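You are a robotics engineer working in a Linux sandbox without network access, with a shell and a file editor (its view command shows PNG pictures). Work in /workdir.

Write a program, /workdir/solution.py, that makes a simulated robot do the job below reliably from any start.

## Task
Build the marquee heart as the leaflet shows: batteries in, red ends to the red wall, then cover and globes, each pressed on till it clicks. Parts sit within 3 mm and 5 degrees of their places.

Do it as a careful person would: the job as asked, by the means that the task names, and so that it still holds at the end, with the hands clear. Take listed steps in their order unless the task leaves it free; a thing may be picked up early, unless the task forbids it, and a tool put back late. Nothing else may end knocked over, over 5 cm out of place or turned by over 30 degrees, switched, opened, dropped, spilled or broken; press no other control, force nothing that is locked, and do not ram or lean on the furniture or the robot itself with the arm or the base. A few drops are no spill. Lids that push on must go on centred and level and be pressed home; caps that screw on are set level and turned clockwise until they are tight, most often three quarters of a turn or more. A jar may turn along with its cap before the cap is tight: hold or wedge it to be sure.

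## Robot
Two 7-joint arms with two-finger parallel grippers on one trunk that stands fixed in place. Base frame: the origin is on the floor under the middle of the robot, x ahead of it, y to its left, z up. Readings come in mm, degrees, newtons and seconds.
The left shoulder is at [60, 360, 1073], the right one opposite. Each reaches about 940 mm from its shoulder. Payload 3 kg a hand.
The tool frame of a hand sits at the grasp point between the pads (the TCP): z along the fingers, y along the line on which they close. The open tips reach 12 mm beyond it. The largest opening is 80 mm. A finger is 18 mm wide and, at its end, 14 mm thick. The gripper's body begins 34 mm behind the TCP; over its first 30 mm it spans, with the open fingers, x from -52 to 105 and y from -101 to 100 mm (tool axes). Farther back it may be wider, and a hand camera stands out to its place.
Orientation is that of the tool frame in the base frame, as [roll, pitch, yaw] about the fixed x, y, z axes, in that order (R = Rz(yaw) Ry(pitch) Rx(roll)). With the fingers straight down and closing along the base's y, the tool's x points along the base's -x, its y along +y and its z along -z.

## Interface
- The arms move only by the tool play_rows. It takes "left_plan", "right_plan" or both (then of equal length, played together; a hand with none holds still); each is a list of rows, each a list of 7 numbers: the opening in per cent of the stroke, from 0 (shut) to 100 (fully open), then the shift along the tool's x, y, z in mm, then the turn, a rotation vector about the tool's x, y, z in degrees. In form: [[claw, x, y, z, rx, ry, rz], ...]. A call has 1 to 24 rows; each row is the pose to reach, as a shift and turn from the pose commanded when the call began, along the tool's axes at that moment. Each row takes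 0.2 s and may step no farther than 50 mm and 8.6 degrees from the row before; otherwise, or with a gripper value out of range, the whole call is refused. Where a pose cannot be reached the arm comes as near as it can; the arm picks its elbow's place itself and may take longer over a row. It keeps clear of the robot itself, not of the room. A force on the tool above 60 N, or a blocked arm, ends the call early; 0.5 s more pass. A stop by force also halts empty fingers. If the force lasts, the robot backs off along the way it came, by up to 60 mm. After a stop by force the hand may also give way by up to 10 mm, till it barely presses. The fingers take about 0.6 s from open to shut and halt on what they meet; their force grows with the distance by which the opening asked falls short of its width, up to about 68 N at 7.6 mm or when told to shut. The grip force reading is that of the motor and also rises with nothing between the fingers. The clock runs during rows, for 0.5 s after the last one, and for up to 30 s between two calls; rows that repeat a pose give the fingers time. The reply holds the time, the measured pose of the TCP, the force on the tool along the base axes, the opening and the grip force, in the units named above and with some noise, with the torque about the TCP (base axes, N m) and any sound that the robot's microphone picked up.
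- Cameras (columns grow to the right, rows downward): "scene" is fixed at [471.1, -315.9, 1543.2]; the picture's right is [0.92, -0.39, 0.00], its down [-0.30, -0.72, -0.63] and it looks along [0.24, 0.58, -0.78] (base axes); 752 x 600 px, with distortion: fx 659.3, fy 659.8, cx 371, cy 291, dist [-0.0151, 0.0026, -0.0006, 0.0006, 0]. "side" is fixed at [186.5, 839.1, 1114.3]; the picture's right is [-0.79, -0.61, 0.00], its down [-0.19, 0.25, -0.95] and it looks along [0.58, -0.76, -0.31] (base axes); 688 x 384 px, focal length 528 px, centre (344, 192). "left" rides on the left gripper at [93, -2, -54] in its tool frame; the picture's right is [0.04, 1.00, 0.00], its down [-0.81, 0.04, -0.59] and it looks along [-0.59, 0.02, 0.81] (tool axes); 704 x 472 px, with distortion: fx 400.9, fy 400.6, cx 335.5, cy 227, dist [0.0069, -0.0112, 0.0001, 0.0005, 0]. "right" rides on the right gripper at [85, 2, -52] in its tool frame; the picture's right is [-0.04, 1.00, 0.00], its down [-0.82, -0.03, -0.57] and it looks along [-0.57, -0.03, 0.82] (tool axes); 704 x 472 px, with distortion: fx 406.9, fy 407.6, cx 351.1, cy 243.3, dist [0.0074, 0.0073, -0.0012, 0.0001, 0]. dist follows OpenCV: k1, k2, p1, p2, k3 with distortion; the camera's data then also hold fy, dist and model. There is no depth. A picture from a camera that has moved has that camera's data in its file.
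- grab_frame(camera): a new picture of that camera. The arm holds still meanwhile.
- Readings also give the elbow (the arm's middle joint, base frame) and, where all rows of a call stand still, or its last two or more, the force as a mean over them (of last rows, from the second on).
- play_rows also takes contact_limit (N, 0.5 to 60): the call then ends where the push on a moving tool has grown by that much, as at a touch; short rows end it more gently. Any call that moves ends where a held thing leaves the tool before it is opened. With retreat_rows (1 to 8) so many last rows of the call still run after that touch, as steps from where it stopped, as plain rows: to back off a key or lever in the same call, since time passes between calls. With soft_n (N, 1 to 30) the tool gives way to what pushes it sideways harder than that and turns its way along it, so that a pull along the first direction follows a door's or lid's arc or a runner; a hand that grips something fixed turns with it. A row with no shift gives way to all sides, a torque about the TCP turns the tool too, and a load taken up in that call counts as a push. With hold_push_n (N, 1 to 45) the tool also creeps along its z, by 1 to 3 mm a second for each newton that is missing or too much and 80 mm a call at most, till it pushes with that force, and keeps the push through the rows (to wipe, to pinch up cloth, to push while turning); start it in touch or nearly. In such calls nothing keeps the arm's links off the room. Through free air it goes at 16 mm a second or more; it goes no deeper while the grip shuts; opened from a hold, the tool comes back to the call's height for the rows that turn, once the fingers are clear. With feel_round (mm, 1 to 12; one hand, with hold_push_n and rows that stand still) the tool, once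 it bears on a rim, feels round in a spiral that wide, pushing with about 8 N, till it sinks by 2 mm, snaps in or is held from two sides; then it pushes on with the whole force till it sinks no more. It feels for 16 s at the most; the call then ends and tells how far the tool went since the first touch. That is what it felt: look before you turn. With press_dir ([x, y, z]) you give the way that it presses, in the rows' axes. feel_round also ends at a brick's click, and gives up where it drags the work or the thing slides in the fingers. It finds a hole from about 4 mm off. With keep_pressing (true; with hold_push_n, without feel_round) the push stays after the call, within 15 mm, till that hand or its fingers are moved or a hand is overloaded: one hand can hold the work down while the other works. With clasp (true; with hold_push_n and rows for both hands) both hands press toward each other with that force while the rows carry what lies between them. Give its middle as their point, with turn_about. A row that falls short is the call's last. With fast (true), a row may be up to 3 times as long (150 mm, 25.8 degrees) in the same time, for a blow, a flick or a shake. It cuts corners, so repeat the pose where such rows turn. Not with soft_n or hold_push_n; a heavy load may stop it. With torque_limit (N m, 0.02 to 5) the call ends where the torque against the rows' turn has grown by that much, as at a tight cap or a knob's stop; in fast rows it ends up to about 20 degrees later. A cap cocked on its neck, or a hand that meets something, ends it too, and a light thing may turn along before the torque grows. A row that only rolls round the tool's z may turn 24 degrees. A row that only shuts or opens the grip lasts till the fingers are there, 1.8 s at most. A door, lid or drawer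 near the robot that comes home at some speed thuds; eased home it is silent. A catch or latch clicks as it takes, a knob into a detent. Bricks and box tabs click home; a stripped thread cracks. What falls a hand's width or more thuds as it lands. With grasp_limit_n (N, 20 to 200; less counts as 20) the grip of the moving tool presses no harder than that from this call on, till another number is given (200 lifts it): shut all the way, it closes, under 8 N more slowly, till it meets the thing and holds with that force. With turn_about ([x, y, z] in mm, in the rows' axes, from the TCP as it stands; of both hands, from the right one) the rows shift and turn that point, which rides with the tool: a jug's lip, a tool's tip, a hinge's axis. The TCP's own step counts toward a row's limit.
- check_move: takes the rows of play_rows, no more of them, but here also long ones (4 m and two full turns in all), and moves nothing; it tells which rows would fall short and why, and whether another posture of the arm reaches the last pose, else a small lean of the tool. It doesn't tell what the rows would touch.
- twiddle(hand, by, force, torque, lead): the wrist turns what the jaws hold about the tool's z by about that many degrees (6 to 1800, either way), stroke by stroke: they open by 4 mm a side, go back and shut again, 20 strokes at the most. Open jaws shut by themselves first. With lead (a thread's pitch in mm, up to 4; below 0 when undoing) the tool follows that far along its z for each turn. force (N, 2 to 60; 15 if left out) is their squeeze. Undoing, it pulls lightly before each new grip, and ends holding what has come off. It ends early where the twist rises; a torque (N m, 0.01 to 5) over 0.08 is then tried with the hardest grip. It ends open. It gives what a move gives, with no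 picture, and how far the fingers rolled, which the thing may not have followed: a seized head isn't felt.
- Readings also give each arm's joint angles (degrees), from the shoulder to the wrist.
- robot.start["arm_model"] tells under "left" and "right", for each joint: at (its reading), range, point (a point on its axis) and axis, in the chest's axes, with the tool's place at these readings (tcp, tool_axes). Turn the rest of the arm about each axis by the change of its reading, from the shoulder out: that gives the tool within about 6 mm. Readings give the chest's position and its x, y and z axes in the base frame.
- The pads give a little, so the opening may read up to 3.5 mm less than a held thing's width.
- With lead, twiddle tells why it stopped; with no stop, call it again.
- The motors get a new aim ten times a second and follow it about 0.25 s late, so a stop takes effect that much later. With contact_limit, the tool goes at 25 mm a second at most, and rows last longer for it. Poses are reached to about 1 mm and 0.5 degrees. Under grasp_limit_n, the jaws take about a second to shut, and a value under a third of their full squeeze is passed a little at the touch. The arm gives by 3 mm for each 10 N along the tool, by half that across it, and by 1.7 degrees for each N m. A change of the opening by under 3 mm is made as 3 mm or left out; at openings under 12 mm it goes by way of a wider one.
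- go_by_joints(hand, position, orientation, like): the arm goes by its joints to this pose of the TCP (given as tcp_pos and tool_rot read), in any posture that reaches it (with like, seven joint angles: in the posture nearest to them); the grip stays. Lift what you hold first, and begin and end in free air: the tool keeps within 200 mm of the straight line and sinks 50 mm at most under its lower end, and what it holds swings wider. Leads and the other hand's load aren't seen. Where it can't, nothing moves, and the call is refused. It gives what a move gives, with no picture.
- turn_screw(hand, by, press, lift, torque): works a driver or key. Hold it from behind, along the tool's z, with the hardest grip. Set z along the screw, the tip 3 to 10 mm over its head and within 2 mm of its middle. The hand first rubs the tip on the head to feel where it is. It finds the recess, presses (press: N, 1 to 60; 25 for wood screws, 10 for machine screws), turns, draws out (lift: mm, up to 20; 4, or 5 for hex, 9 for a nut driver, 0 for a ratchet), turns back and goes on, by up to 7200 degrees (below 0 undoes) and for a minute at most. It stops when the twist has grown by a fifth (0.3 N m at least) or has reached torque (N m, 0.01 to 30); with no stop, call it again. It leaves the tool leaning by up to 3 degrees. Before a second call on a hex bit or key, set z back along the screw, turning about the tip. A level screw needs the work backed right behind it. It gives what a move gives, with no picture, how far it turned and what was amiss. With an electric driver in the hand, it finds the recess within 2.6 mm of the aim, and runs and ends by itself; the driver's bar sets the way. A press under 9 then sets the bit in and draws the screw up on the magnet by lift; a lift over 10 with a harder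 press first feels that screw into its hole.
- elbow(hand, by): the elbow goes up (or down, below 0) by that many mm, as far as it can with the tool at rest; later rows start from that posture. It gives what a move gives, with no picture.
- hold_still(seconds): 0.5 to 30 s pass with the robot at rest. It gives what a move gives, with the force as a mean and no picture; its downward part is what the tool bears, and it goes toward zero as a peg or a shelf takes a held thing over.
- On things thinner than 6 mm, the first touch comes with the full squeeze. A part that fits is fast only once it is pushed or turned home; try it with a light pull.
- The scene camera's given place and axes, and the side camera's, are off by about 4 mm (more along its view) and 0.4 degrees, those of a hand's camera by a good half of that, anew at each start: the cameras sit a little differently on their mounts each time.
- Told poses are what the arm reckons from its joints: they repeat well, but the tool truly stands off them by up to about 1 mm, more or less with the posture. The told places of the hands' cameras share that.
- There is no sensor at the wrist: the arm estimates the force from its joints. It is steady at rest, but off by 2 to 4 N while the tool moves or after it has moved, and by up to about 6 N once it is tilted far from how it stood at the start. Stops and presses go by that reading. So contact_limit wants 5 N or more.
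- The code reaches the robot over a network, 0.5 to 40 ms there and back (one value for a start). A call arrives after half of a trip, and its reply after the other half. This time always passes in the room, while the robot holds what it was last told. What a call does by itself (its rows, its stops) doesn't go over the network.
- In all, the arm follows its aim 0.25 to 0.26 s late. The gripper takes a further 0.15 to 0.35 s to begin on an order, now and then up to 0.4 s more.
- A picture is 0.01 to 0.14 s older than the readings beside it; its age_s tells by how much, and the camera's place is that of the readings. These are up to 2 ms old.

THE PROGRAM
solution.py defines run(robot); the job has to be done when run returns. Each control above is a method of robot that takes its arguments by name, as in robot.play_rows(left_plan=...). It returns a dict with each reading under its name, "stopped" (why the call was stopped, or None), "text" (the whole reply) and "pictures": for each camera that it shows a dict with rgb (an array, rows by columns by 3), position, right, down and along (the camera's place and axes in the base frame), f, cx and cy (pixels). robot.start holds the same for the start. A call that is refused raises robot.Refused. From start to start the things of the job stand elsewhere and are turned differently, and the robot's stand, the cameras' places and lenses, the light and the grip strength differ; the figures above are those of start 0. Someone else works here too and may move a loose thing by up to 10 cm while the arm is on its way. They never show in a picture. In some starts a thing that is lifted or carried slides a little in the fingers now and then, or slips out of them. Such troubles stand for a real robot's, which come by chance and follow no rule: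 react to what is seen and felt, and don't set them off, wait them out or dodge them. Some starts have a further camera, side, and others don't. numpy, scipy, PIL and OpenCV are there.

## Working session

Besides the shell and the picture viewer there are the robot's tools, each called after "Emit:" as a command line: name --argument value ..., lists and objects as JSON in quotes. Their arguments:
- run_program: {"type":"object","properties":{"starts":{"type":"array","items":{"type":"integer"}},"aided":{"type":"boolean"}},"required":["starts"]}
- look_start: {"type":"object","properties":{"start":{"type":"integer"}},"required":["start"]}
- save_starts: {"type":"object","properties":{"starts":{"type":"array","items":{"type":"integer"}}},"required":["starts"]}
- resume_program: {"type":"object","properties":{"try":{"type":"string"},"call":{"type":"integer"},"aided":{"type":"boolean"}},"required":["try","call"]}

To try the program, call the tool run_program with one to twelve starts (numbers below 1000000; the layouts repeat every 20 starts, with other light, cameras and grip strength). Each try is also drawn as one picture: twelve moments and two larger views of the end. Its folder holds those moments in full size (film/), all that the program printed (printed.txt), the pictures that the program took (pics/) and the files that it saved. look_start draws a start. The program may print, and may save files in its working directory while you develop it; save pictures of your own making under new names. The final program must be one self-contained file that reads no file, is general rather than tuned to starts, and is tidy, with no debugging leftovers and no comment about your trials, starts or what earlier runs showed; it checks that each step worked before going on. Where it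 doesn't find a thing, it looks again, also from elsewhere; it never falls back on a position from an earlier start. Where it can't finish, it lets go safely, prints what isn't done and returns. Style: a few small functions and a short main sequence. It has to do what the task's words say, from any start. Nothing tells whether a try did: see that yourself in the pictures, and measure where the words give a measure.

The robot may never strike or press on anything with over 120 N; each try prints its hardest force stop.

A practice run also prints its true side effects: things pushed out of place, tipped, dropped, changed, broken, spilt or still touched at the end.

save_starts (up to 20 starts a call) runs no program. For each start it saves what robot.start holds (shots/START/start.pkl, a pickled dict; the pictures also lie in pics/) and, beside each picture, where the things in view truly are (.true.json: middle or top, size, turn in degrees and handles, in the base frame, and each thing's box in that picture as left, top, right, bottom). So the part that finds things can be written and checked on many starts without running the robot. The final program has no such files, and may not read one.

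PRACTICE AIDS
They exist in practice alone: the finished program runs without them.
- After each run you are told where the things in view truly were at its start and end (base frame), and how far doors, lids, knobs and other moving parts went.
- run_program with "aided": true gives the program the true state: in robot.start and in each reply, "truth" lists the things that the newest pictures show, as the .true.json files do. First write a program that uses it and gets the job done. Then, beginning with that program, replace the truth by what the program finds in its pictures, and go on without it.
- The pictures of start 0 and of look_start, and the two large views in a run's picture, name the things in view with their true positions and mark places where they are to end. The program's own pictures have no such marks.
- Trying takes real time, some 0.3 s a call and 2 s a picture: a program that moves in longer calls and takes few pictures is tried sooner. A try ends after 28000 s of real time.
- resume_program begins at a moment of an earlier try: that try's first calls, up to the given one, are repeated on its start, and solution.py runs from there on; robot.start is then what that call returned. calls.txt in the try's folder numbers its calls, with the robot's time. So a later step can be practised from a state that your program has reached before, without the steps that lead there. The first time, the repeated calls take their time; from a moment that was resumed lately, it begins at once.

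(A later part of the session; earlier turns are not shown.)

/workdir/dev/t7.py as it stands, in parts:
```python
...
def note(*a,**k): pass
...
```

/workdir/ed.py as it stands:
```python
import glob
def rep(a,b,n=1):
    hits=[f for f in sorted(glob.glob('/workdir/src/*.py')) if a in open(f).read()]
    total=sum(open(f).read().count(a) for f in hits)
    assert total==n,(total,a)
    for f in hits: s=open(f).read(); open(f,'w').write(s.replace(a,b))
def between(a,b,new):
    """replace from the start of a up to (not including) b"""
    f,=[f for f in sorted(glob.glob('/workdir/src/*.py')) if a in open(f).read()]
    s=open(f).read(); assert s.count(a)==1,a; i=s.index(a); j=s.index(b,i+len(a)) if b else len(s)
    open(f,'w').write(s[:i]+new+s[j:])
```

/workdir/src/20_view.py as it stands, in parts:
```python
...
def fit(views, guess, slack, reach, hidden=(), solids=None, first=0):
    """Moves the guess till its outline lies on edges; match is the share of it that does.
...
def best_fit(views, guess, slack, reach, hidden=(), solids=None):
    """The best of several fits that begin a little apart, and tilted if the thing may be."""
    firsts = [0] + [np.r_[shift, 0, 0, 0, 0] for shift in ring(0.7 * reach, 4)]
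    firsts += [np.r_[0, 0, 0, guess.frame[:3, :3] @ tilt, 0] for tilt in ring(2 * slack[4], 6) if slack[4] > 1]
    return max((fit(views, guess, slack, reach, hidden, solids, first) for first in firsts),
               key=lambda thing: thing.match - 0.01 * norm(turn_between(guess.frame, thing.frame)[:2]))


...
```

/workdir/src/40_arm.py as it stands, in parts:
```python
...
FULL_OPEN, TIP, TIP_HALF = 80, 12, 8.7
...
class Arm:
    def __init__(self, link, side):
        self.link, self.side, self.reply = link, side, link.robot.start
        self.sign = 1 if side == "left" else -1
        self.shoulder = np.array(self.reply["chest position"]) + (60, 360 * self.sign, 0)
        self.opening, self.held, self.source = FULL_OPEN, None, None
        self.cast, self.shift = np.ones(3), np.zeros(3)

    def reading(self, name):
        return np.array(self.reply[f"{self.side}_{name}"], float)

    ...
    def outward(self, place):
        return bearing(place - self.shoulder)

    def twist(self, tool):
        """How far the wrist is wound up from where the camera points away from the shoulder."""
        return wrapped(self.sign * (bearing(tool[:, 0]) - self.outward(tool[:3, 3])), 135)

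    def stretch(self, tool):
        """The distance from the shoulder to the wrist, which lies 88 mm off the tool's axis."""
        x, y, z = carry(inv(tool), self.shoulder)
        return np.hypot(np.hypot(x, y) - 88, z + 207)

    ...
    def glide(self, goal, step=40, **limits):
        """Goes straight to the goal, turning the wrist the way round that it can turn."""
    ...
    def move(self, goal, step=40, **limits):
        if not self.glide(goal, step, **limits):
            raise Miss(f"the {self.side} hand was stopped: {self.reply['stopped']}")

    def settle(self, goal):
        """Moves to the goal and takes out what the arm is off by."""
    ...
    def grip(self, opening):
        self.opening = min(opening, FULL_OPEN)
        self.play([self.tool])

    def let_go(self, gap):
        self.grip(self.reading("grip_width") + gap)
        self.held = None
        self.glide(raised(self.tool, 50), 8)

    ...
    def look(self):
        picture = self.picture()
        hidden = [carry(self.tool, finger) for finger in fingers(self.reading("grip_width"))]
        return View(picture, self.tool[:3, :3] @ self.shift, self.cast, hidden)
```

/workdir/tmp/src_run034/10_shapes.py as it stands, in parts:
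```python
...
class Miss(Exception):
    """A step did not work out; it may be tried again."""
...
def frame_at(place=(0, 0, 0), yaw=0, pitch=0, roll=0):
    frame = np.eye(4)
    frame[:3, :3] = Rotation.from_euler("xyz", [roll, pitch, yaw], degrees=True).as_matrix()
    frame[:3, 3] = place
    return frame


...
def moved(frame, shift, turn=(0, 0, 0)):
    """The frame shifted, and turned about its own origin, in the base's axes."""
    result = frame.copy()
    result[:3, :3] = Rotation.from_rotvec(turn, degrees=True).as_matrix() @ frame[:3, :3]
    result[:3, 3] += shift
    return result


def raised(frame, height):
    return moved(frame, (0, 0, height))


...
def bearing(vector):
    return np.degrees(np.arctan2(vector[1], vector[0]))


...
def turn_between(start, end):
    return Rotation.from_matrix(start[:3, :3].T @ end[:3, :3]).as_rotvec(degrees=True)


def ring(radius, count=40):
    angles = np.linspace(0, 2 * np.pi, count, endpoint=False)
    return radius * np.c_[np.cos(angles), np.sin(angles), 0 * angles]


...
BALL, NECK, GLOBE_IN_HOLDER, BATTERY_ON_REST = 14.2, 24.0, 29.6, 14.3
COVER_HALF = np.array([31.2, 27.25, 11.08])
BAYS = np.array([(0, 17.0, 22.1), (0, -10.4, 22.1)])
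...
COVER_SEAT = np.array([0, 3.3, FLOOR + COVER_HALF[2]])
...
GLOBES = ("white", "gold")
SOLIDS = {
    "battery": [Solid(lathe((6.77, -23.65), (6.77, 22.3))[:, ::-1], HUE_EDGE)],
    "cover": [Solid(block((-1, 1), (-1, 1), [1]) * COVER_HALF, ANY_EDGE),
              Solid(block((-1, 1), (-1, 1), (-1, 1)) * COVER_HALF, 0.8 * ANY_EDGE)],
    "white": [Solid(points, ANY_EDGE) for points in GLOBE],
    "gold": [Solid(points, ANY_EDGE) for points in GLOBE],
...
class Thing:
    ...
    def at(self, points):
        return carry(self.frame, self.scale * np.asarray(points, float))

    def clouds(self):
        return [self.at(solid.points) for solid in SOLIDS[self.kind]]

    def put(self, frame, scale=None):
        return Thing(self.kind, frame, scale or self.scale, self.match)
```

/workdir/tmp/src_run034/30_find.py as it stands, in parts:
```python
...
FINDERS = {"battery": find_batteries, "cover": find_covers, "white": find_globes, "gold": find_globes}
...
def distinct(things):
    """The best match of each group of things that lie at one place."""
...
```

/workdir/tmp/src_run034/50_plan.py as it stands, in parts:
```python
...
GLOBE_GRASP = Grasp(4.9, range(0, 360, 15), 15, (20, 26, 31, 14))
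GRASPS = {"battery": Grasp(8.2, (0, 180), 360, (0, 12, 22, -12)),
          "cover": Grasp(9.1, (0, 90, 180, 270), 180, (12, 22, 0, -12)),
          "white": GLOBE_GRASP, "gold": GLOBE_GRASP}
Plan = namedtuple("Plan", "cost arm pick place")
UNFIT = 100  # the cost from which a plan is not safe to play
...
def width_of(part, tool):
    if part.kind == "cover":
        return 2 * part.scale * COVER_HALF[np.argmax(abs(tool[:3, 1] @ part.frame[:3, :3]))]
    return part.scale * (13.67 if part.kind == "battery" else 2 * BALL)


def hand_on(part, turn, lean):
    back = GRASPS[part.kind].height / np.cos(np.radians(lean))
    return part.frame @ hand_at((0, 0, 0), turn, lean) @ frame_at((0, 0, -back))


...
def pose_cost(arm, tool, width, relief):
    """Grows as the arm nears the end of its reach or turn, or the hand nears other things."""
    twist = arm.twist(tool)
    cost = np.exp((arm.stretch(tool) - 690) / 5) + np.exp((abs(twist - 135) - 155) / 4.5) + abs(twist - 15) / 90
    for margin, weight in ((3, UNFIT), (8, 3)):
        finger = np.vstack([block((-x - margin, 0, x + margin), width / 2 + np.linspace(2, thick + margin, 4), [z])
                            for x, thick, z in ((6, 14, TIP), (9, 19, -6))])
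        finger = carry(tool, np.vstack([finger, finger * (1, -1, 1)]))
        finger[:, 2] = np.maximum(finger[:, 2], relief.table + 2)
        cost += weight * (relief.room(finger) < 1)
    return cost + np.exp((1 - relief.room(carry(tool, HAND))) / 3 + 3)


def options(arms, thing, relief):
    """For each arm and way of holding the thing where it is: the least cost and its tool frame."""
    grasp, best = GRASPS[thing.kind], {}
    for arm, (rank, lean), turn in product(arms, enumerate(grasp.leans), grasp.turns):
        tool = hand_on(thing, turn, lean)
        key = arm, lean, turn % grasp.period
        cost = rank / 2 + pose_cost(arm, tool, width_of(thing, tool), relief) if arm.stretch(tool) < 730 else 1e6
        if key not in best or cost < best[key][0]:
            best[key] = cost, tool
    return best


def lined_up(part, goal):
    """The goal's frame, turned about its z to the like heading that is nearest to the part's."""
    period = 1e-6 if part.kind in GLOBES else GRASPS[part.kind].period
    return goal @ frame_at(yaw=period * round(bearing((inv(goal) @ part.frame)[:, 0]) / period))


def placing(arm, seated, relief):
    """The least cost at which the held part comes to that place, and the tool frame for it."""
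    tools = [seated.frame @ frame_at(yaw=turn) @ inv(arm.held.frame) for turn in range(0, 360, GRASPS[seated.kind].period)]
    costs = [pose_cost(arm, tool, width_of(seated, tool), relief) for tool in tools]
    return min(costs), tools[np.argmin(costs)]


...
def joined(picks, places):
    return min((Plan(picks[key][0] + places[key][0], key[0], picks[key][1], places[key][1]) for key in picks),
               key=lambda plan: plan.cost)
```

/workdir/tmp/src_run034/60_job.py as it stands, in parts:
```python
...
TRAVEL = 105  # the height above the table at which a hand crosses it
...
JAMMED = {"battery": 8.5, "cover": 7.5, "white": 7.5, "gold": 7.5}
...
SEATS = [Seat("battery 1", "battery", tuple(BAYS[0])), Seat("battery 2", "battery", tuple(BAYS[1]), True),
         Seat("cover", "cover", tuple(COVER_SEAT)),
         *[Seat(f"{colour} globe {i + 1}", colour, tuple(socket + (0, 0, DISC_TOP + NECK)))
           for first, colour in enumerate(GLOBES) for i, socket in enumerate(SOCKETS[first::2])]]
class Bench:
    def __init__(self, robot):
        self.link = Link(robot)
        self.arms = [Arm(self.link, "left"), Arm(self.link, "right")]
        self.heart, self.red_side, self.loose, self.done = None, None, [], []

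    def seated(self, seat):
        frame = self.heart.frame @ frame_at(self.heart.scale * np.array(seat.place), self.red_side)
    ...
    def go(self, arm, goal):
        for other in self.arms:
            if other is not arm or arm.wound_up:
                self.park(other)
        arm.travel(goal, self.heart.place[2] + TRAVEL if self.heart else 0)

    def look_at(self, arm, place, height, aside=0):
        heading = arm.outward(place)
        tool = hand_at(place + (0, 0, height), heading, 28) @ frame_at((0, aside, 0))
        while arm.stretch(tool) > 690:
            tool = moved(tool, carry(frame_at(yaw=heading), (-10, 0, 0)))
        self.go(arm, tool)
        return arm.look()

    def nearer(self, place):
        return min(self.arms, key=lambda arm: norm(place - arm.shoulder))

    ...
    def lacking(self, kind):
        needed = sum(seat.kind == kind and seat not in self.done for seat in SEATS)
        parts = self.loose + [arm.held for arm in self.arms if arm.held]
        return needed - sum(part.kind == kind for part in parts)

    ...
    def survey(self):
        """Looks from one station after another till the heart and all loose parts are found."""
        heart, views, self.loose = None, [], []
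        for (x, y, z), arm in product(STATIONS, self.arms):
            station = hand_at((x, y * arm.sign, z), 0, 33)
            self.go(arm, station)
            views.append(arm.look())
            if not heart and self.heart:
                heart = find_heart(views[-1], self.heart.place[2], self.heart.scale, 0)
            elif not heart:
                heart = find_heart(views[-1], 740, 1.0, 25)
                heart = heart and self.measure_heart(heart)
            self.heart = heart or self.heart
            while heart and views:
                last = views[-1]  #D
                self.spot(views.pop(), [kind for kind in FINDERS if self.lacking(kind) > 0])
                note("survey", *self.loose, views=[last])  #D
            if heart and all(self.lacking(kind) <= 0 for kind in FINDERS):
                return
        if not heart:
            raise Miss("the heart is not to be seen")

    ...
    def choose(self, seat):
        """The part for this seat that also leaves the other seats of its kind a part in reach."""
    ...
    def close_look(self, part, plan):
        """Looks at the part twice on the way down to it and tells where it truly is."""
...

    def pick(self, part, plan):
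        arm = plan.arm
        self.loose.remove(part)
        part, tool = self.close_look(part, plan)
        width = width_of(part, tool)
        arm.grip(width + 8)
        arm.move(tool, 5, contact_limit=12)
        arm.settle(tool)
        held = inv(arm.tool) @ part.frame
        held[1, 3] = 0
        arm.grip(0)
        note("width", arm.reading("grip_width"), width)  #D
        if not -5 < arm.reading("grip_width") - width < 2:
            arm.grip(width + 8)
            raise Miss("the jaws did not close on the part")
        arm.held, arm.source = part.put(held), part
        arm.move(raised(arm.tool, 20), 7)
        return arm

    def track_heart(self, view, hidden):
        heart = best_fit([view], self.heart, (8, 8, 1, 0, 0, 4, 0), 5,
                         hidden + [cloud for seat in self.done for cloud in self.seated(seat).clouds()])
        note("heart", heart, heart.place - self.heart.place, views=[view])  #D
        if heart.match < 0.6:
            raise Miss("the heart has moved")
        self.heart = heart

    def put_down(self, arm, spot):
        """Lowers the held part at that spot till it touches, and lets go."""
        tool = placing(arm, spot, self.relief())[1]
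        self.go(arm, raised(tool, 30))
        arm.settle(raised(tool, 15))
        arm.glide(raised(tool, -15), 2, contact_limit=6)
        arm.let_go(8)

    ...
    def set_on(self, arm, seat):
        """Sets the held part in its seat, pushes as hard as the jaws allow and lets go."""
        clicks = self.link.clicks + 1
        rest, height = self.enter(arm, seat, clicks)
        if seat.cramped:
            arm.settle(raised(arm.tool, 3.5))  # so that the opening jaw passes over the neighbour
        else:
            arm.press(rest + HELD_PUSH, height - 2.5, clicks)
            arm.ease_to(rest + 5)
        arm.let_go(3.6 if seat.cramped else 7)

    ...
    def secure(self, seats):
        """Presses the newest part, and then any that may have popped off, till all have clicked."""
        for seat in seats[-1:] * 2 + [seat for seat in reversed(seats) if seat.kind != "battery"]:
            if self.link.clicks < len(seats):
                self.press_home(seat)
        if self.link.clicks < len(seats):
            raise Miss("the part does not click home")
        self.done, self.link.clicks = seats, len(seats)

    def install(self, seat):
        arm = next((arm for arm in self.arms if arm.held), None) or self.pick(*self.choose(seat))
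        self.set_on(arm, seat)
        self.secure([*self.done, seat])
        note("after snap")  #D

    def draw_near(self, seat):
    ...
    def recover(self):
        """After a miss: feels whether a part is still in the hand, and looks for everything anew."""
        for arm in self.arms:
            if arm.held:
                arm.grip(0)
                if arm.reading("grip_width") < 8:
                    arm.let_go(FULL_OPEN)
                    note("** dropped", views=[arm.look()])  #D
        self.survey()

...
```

View /workdir/runs/015_start208/film.png

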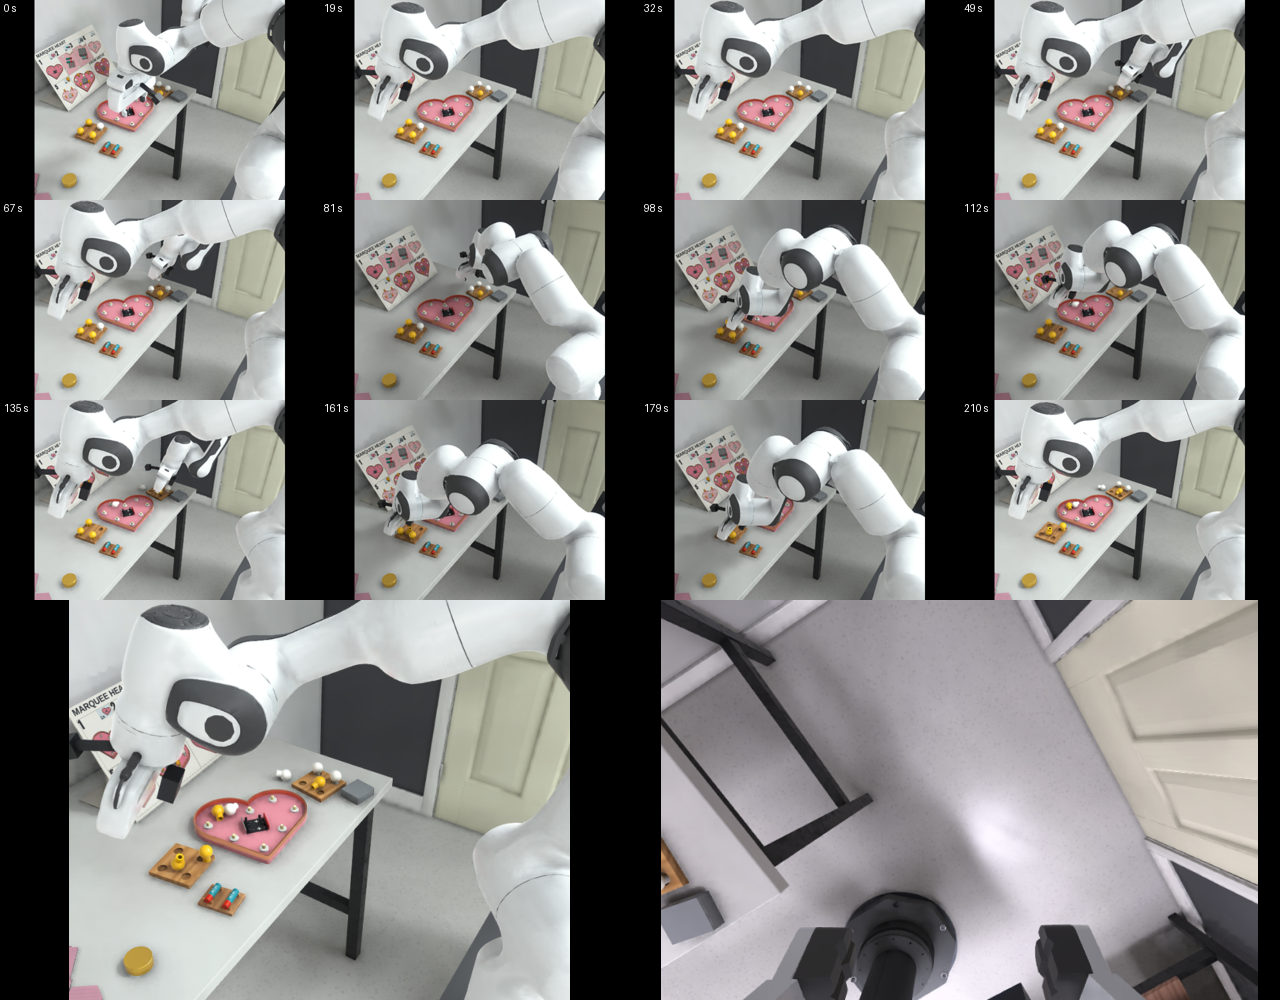

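```bash
cd /workdir && python3 - <<'E'
from ed import *
# ---- finding
s=open('src/30_find.py').read().rstrip('\n')+'''


def find_astray(view, heart, kind):
    """Parts of this kind at any height, and level or not."""
    found = [thing for lift in (-12, 0, 12, 24) for thing in FINDERS[kind](view, heart.put(raised(heart.frame, lift)))]
    return distinct(fit_freely([view], thing) for thing in found if thing.kind == kind)


def fit_freely(views, part):
    turn = 7 * (part.kind not in GLOBES)
    return best_fit(views, part, (8, 8, 8, turn, turn, turn, 0), 4, solids=SOLIDS[part.kind][:1 + (part.kind == "cover")])


def how_it_lies(views, part):
    """The part's place and tilt from two near views; a globe that shows no neck stands on it."""
    part = fit_freely(views, part)
    if part.kind == "battery":
        return part.put(frame_at(part.place, bearing(part.frame[:, 0]), -np.degrees(np.arcsin(part.frame[2, 0]))))
    if part.kind in GLOBES:
        necks = [fit(views, part.put(frame_at(part.place, yaw, tilt)), (0, 0, 0, 10, 10, 10, 0), 2,
                     part.clouds()[:1], SOLIDS[part.kind][1:]) for yaw, tilt in product(range(0, 360, 10), (LYING, 105, 135))]
        neck = max(necks, key=lambda neck: neck.match)
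        note("neck", neck)  #D
        return part.put(neck.frame) if neck.match > 0.8 else part
    return part


'''
open('src/30_find.py','w').write(s)
rep('''COVER_HALF = np.array''','''LYING = 74  # the tilt of a globe that lies on its side
COVER_HALF = np.array''')
# ---- planning
rep('''Plan = namedtuple(''','''ANY_GLOBE_GRASP = GLOBE_GRASP._replace(leans=range(-120, 121, 8))
Plan = namedtuple(''')
rep('''height / np.cos(np.radians(lean))''','''height / max(np.cos(np.radians(lean)), 0.8)''')
rep('''    for margin, weight in ((3, UNFIT), (8, 3)):''','''    cost += np.exp((np.degrees(np.arccos(-tool[2, 2].round(6))) - 42) / 2)
    for margin, weight in ((3, UNFIT), (8, 3)):''')
rep('''def options(arms, thing, relief):''','''def options(arms, thing, relief, grasp=None):''')
rep('''    grasp, best = GRASPS[thing.kind], {}''','''    grasp, best = grasp or GRASPS[thing.kind], {}''')
rep('''cost = rank / 2 + pose_cost''','''cost = min(rank, 3) / 2 + pose_cost''')
# ---- job
rep('''        self.heart, self.red_side, self.loose, self.done = None, None, [], []
''','''        self.heart, self.red_side, self.loose, self.done = None, None, [], []
        self.home = self.astray = None  # where the part in work came from, and where it left the hand
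''')
rep('''        self.opening, self.held, self.source = FULL_OPEN, None, None''','''        self.opening, self.held = FULL_OPEN, None''')
rep('''        parts = self.loose + [arm.held for arm in self.arms if arm.held]
''','''        parts = filter(None, [*self.loose, self.astray, *(arm.held for arm in self.arms)])
''')
rep('''        heart, views, self.loose = None, [], []
''','''        heart, views = None, []
''')
between('    def pick(self, part, plan):','    def track_heart(','''    def grab(self, arm, part, tool):
        width = width_of(part, tool)
        arm.grip(width + 8)
        arm.move(tool, 5, contact_limit=12)
        arm.settle(tool)
        held = inv(arm.tool) @ part.frame
        held[1, 3] = 0
        arm.grip(0)
        note("width", arm.reading("grip_width"), width)  #D
        if not -5 < arm.reading("grip_width") - width < 2:
            arm.grip(width + 8)
            raise Miss("the jaws did not close on the part")
        arm.held, self.astray = part.put(held), None
        arm.move(raised(arm.tool, 20), 7)
        return arm

    def release(self, arm, gap):
        self.astray = arm.held.put(arm.tool @ arm.held.frame)
        arm.let_go(gap)

    def pick(self, seat):
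        part, plan = self.choose(seat)
        self.loose.remove(part)
        self.home, tool = self.close_look(part, plan)
        return self.grab(plan.arm, self.home, tool)

    def seek(self):
        """Looks for the part that is astray, first under the place where it left the hand."""
        known = self.loose + [self.seated(seat) for seat in self.done]
        for shift in np.vstack([(0, 0, 0), ring(130, 6)]):
            place = np.r_[self.astray.place[:2], self.heart.place[2]] + shift
            view = self.look_at(self.nearer(place), place, 180)
            note("seek", *find_astray(view, self.heart, self.astray.kind), views=[view])  #D
            for part in find_astray(view, self.heart, self.astray.kind):
                if all(other.kind != part.kind or norm((part.place - other.place)[:2]) > 12 for other in known):
                    views = [self.look_at(self.nearer(part.place), part.place, 70, aside) for aside in (45, -45)]
                    part = how_it_lies(views, part)
                    note("** lies", part, views=views)  #D
                    if part.match > 0.6:
                        return part
        self.astray = None
        raise Miss("the part is not to be seen where it fell")

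    def better_places(self, part):
        """Where to lay a part that cannot go straight to its seat; a globe is righted on the cover."""
        if part.kind not in GLOBES:
            return [self.home]
        top = self.heart.at(COVER_SEAT + (0, 0, COVER_HALF[2]))
        return [part.put(frame_at(top + (0, 0, part.scale * NECK))),
                part.put(frame_at(top + (0, 0, part.scale * BALL), self.nearer(top).outward(top), -LYING))]

    def retrieve(self, seat):
        """Takes up the part that is astray and gives the arm that holds it, unless it stands at its seat."""
        for _ in range(3):
            part, seated, relief = self.seek(), self.seated(seat), self.relief()
            if norm((part.place - seated.place) / (3, 3, JAMMED[part.kind])) < 1 and norm(
                    turn_between(part.frame, lined_up(part, seated.frame))) < 10:
                return None
            goals = [(seated, None)] + [(spot, ANY_GLOBE_GRASP if part.kind in GLOBES else None) for spot in self.better_places(part)]
            plans = [joined(*(options(self.arms, thing, relief, grasp) for thing in (part, goal))) for goal, grasp in goals]
            best = np.argmin([plan.cost + 30 * i for i, plan in enumerate(plans)])
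            cost, arm, tool, _ = plans[best]
            note("** retrieve", [plan.cost for plan in plans], arm.side, *[(arm.twist(t), arm.stretch(t), *np.degrees(np.arcsin(t[2, :2]))) for t in plans[best][2:]])  #D
            if cost > 3 * UNFIT:
                break
            self.go(arm, raised(tool, 35))
            self.grab(arm, part, tool)
            if not best:
                return arm
            self.put_down(arm, goals[best][0])
        raise Miss("the part lies where no hand can take it")

''')
rep('''        arm.glide(raised(tool, -15), 2, contact_limit=6)
        arm.let_go(8)''','''        arm.glide(raised(tool, -15), 2, contact_limit=6)
        self.release(arm, 8)''')
rep('arm.source','self.home',3)
rep('''        arm.let_go(3.6 if seat.cramped else 7)''','''        self.release(arm, 3.6 if seat.cramped else 7)''')
rep('''        self.done, self.link.clicks = seats, len(seats)''','''        self.done, self.link.clicks, self.astray = seats, len(seats), None''')
between('    def install(self, seat):','        self.secure([*self.done, seat])','''    def install(self, seat):
        arm = next((arm for arm in self.arms if arm.held), None)
        arm = arm or (self.retrieve(seat) if self.astray else self.pick(seat))
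        if arm:
            self.set_on(arm, seat)
''')
rep('''                    arm.let_go(FULL_OPEN)
                    note("** dropped", views=[arm.look()])  #D
''','''                    self.release(arm, FULL_OPEN)
                    note("** dropped", views=[arm.look()])  #D
        if not self.astray:
            self.loose = []
''')
E
cat > dev/m11.py <<'E'

# drops each part once on its way (development only)
_aim = Bench.aim; _dropped = set(); _rng = None
def _aim2(self, arm, seat, nudge):
    global _rng
    _rng = _rng or np.random.default_rng(int(self.heart.place[0]) // 10 + SEED)
    if seat.name not in _dropped and SEATS.index(seat) in DROPS:
        _dropped.add(seat.name)
        tool = placing(arm, self.seated(seat), self.relief())[1]; z = self.heart.place[2] + TRAVEL
        f = min(_rng.uniform(0, 1.15), 1)
        arm.move(raised(arm.tool, z - arm.tool[2, 3]), 20)
        way = (tool - arm.tool)[:3, 3] * (1, 1, 0)
        goal = moved(arm.tool, way * f, (0, 0, f * arm.sign * (arm.twist(tool) - arm.twist(arm.tool)))) if f < 1 else raised(tool, z - tool[2, 3])
        arm.move(moved(goal, -way / norm(way) * 30 * (f < 1)))
        arm.opening = min(80, arm.reading("grip_width") + 8)
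        arm.glide(moved(goal, way / norm(way) * 20 * (f < 1)), 10)
        arm.grip(0)
        note("** let fall at", f)
        raise Miss("let fall")
    return _aim(self, arm, seat, nudge)
Bench.aim = _aim2
SEED, DROPS = 0, range(11)
E
python3 build.py dev/m11.py
```

```text
1224 lines
```

Emit:
resume_program --try "034_start238" --call 1 --aided true

```text
start 238: the program ran to its end; ended at 444 s after 262 calls; force stops 0; side effects: none; picture: runs/037_start238/film.png
truly, at the start (base frame, mm): battery middle [638.0, 45.0, 756.0], turned 93.0 degrees; battery middle [679.0, 47.0, 756.0], turned 93.0 degrees; battery cover middle [544.0, -409.0, 753.0], turned 162.0 degrees; white globe middle [684.0, -416.0, 767.0], turned 154.0 degrees; white globe middle [716.0, -495.0, 767.0], turned 151.0 degrees; white globe middle [843.0, 32.0, 767.0], turned -38.0 degrees; white globe middle [740.0, -440.0, 767.0], turned 80.0 degrees; gold globe middle [783.0, 37.0, 767.0], turned 37.0 degrees; gold globe middle [660.0, -472.0, 767.0], turned -74.0 degrees; gold globe middle [838.0, -28.0, 767.0], turned 22.0 degrees; gold globe middle [777.0, -23.0, 767.0], turned 143.0 degrees; battery rest middle [659.0, 46.0, 749.0], turned -87.0 degrees; globe holder middle [810.0, 4.0, 747.0], turned -95.0 degrees; marquee heart middle [697.0, -155.0, 754.0], turned -146.0 degrees; sugar tin middle [749.0, 273.0, 750.0], turned -151.0 degrees; globe holder middle [700.0, -456.0, 747.0], turned -113.0 degrees
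truly, at the end (base frame, mm): battery middle [680.0, -1.0, 748.0], turned 154.0 degrees; battery middle [707.0, -170.0, 764.0], turned -146.0 degrees; battery cover middle [544.0, -409.0, 753.0], turned 162.0 degrees; white globe middle [684.0, -416.0, 767.0], turned 154.0 degrees; white globe middle [716.0, -495.0, 767.0], turned 151.0 degrees; white globe middle [843.0, 32.0, 767.0], turned -38.0 degrees; white globe middle [740.0, -440.0, 767.0], turned 80.0 degrees; gold globe middle [783.0, 37.0, 767.0], turned 37.0 degrees; gold globe middle [660.0, -472.0, 767.0], turned -74.0 degrees; gold globe middle [838.0, -28.0, 767.0], turned 22.0 degrees; gold globe middle [777.0, -23.0, 767.0], turned 143.0 degrees; globe holder middle [700.0, -456.0, 747.0], turned -113.0 degrees; pink mailer right front ear middle [722.0, 451.0, 743.0], turned to -0.0 degrees (shut 90.0, open 0.0); pink mailer front wall middle [773.0, 555.0, 743.0], turned to 0.0 degrees (shut 90.0, open 0.0)
truly, parts that move: pink mailer right front ear turns from 90 (shut) to 0 (open) degrees: -0 at the start, -0 to -0 on the way, -0 at the end; pink mailer right inner wall turns from 90 (shut) to 0 (open) degrees: 0 at the start, 0 to 0 on the way, 0 at the end; pink mailer right wall top turns from 90 (shut) to 0 (open) degrees: 0 at the start, 0 to 0 on the way, 0 at the end; pink mailer right outer wall turns from 90 (shut) to 0 (open) degrees: -0 at the start, -0 to -0 on the way, -0 at the end; pink mailer front wall turns from 90 (shut) to 0 (open) degrees: 0 at the start, 0 to 0 on the way, 0 at the end
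battery 1: let fall
battery 1: the right hand falls short
battery 2: let fall
battery 2: the right hand falls short
battery 2: the right hand was stopped: stopped in row 6 (right hand): the force on the tool changed by as much as was asked; the commanded pose now lies on the row's line, as far along as the tool got
battery 2: the right hand was stopped: stopped in row 7 (right hand): the force on the tool changed by as much as was asked; the commanded pose now lies on the row's line, as far along as the tool got
battery 2: the right hand was stopped: stopped in row 7 (right hand): the force on the tool changed by as much as was asked; the commanded pose now lies on the row's line, as far along as the tool got
Not done (no way on at the battery 2): battery 2, cover, white globe 1, white globe 2, white globe 3, white globe 4, gold globe 1, gold globe 2, gold globe 3, gold globe 4
```

```bash
cd /workdir && grep -E "\*\*|MISS|seek|neck|==|press|Error" runs/037_start238/notes.txt | cut -c1-230; python3 dev/v.py 037 3 0.7 $(grep "\*\* lies" runs/037_start238/notes.txt | grep -o "#[0-9]*" | tr -d '#' | awk 'NR%2==1' | head -6)
```

```text
c41 t59 == battery 1 right 2.4 [[121.0 663.3] [-17.5 594.4]] 0.00
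c59 t83 ** let fall at 0.67
c59 t83 MISS let fall
c64 t88 ** dropped #15
c72 t103 seek battery[637.9 47.4 753.6] y91.4 m0.99 up[-0.19 -0.31 10.0] err[-0.08 2.4 -2.4] battery[678.8 -124.5 747.6] y-162.7 m0.98 err[-4.2 -1.5 -12.4] battery[697.1 -118.9 758.2] y17.0 m0.78 up[-0.40 -0.19 10.0] err[14.1 4.1 
c81 t119 ** lies battery[681.4 -126.5 754.3] y-162.6 m0.72 err[-1.6 -3.5 -5.7] #18 #19
c81 t119 ** retrieve [1.14 1.7] right [3.3 583.2 0.53 0.00] [-18.0 593.9 -0.00 -0.00]
c89 t129 MISS the right hand falls short
c98 t145 seek battery[637.1 48.3 752.2] y91.3 m0.99 up[-0.01 -0.39 10.0] err[-0.86 3.3 -3.8] battery[679.5 -124.8 751.7] y-162.4 m0.98 up[-0.48 -0.43 10.0] err[-2.5 -0.85 -8.3] battery[641.8 35.7 761.9] y90.6 m0.77 up[0.03 -0.55 1
c107 t162 ** lies battery[680.6 -124.9 760.9] y-162.8 m0.76 err[-1.44 -0.91 0.91] #22 #23
c107 t162 ** retrieve [1.19 1.6] right [3.5 580.0 1.05 0.00] [-18.3 593.2 -0.00 -0.00]
c120 t176 held [0.78 -0.09 11.7] [0.87 -0.09 2.9] battery[707.8 -171.9 807.0] y-145.3 m1.00 err[-0.23 -1.9 -0.96] tilt 0.00 12.7 ** slid #24
c129 t184 press 3.1/6 NOCLICK eased [0.00 0.00]
c131 t186 press 3.1/6 1.0/8 -1.4/15 snap eased [-0.60 0.20]
c134 t190 == battery 2 right 1.9 [[122.3 628.8] [-15.5 585.1]] 0.00
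c153 t214 ** let fall at 0.61
c153 t214 MISS let fall
c158 t219 ** dropped #28
c166 t235 seek battery[706.2 -173.9 757.6] y-145.3 m0.99 up[-0.46 -0.51 10.0] err[-0.82 -3.9 -6.4] battery[678.6 3.5 738.2] y152.7 m0.98 err[-1.38 3.5 -9.8] battery[719.5 -164.5 759.2] y33.7 m0.81 err[12.5 5.5 -4.8] #30
c176 t258 ** lies battery[680.1 0.57 748.4] y152.9 m0.90 err[0.11 0.57 0.38] #31 #32
c176 t258 ** retrieve [1.24 1.7] right [57.3 639.3 -0.31 0.00] [-15.9 585.7 -0.00 -0.00]
c185 t274 MISS the right hand falls short
c194 t292 seek battery[706.1 -174.6 755.7] y-146.7 m0.99 err[-0.87 -4.6 -8.3] battery[678.0 3.3 736.5] y153.5 m0.98 err[-2.0 4.3 -11.5] battery[719.6 -164.5 759.3] y33.3 m0.75 err[12.6 5.5 -4.7] #34
c204 t315 ** lies battery[678.4 2.6 743.1] y154.2 m0.72 err[-1.6 3.6 -4.9] #35 #36
c204 t315 ** retrieve [1.34 1.8] right [56.2 639.8 -0.27 0.00] [-15.9 585.9 0.00 -0.00]
c210 t329 MISS the right hand was stopped: stopped in row 6 (right hand): the force on the tool changed by as much as was asked; the commanded pose now lies on the row's line, as far along as the tool got
c219 t347 seek battery[706.0 -174.3 756.4] y-145.7 m0.99 up[-0.39 -0.24 10.0] err[-1.02 -4.3 -7.6] battery[678.4 2.5 738.9] y153.3 m0.98 err[-1.6 3.5 -9.1] battery[718.4 -167.9 751.5] y34.1 m0.82 err[11.4 2.1 -12.5] #38
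c229 t370 ** lies battery[680.1 -0.48 748.7] y154.0 m0.87 err[0.09 0.52 0.65] #39 #40
c229 t370 ** retrieve [1.23 1.7] right [56.2 638.5 -0.17 0.00] [-16.0 586.1 -0.00 0.00]
c235 t384 MISS the right hand was stopped: stopped in row 7 (right hand): the force on the tool changed by as much as was asked; the commanded pose now lies on the row's line, as far along as the tool got
c244 t402 seek battery[706.0 -174.9 755.2] y-146.7 m0.99 err[-1.03 -4.9 -8.8] battery[678.4 2.8 738.1] y153.3 m0.98 err[-1.6 3.8 -9.9] battery[719.5 -164.3 759.5] y33.9 m0.81 err[12.5 5.7 -4.5] #42
c254 t424 ** lies battery[679.9 -0.37 748.5] y154.0 m0.91 err[-0.09 0.63 0.54] #43 #44
c254 t424 ** retrieve [1.23 1.7] right [56.1 638.4 -0.17 0.00] [-16.0 586.0 -0.00 0.00]
c260 t438 MISS the right hand was stopped: stopped in row 7 (right hand): the force on the tool changed by as much as was asked; the commanded pose now lies on the row's line, as far along as the tool gotTraceback (most recent call last):
  File "/workdir/dev/v.py", line 19, in <module>
    r=sys.argv[1]; ims=[]; M=marks(r)
                             ~~~~~^^^
  File "/workdir/dev/v.py", line 17, in marks
    def marks(r): return [(n,tag,[Thing(*t) for t in ts]) for n,tag,ts in stream(rundir(r)+'/marks.pkl')]
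                                                                                 ~~~~~~^^^
  File "/workdir/dev/v.py", line 10, in rundir
    def rundir(r): return sorted(glob.glob(f'/workdir/runs/*_start{r}'))[-1] if str(r).isdigit() else sorted(glob.glob(f'/workdir/runs/{r}*'))[-1]
                          ~~~~~~~~~~~~~~~~~~~~~~~~~~~~~~~~~~~~~~~~~~~~~~^^^^
IndexError: list index out of range
```

View /workdir/tmp/a.png

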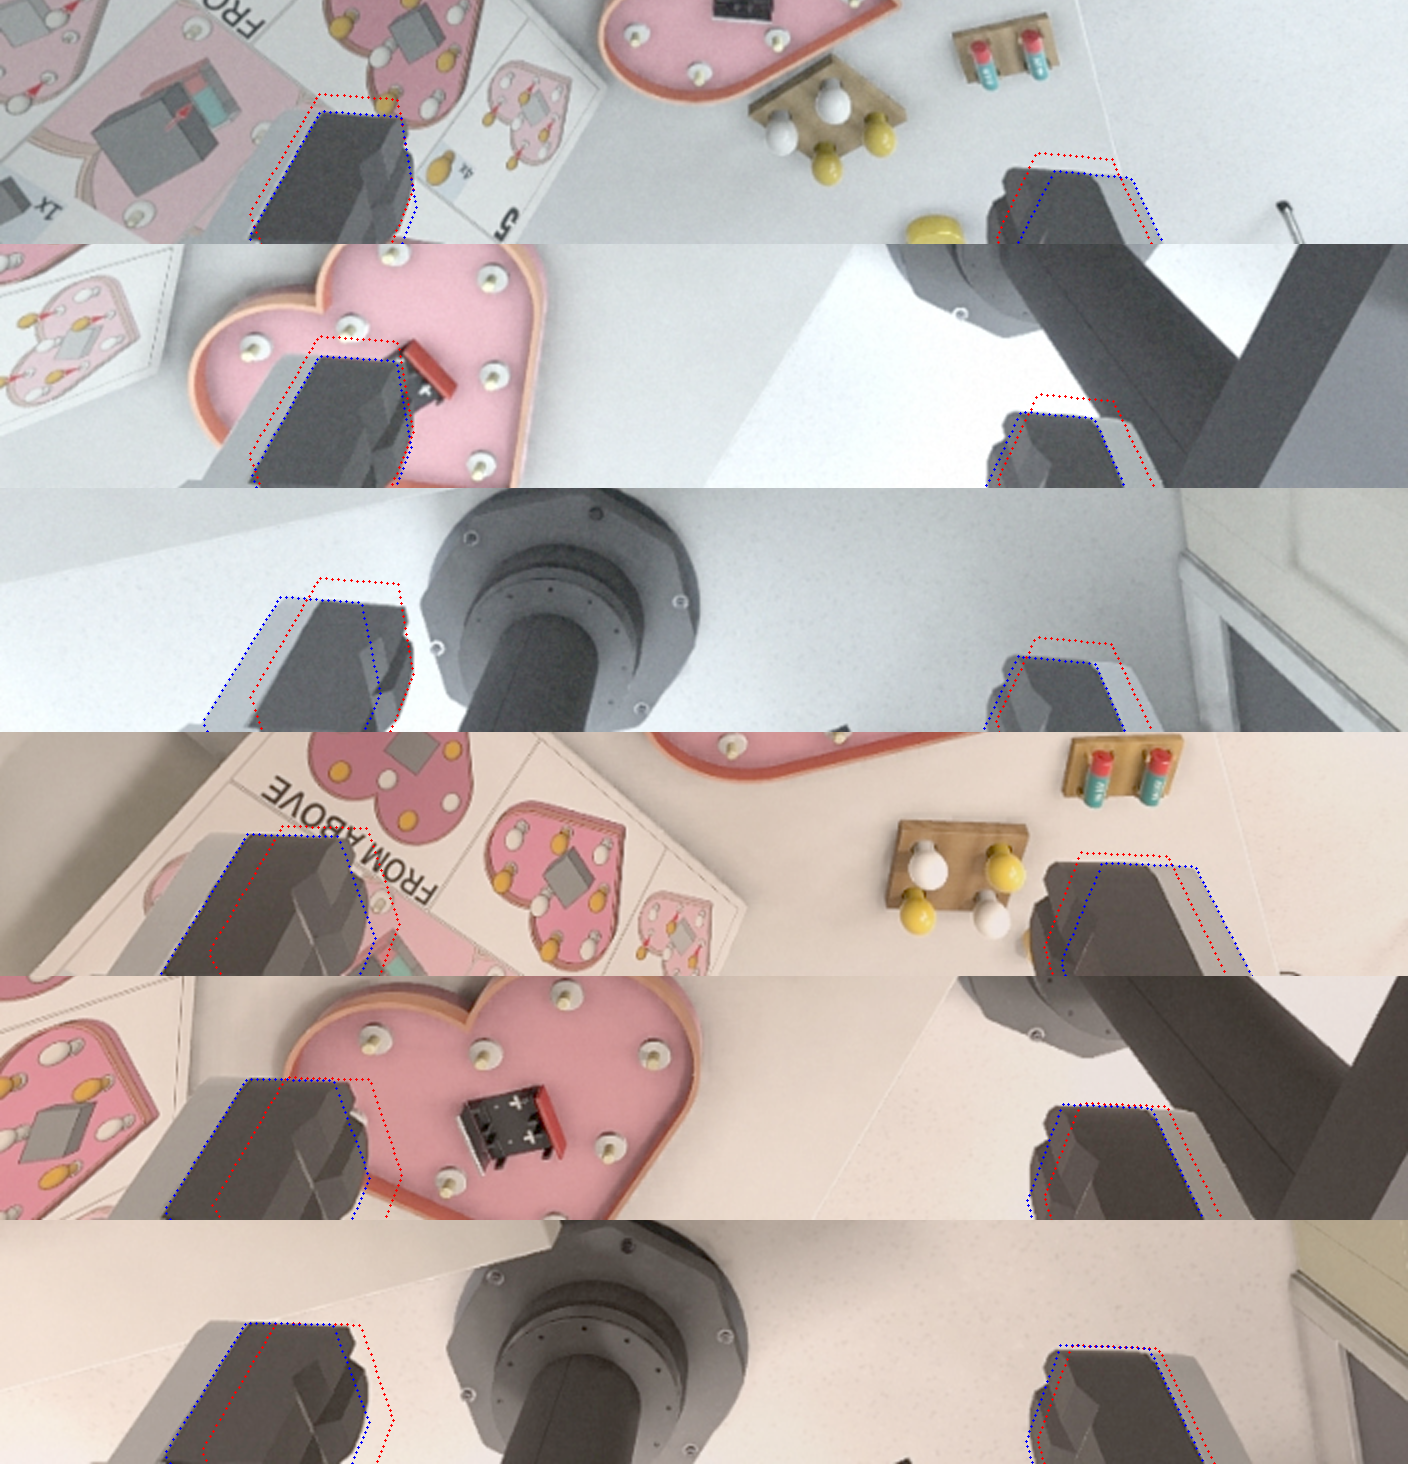

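```bash
cd /workdir && python3 dev/v.py 037_ 3 0.7 17 18:2 19:2 30 39:2 40:2
```

```text
(no output)
```

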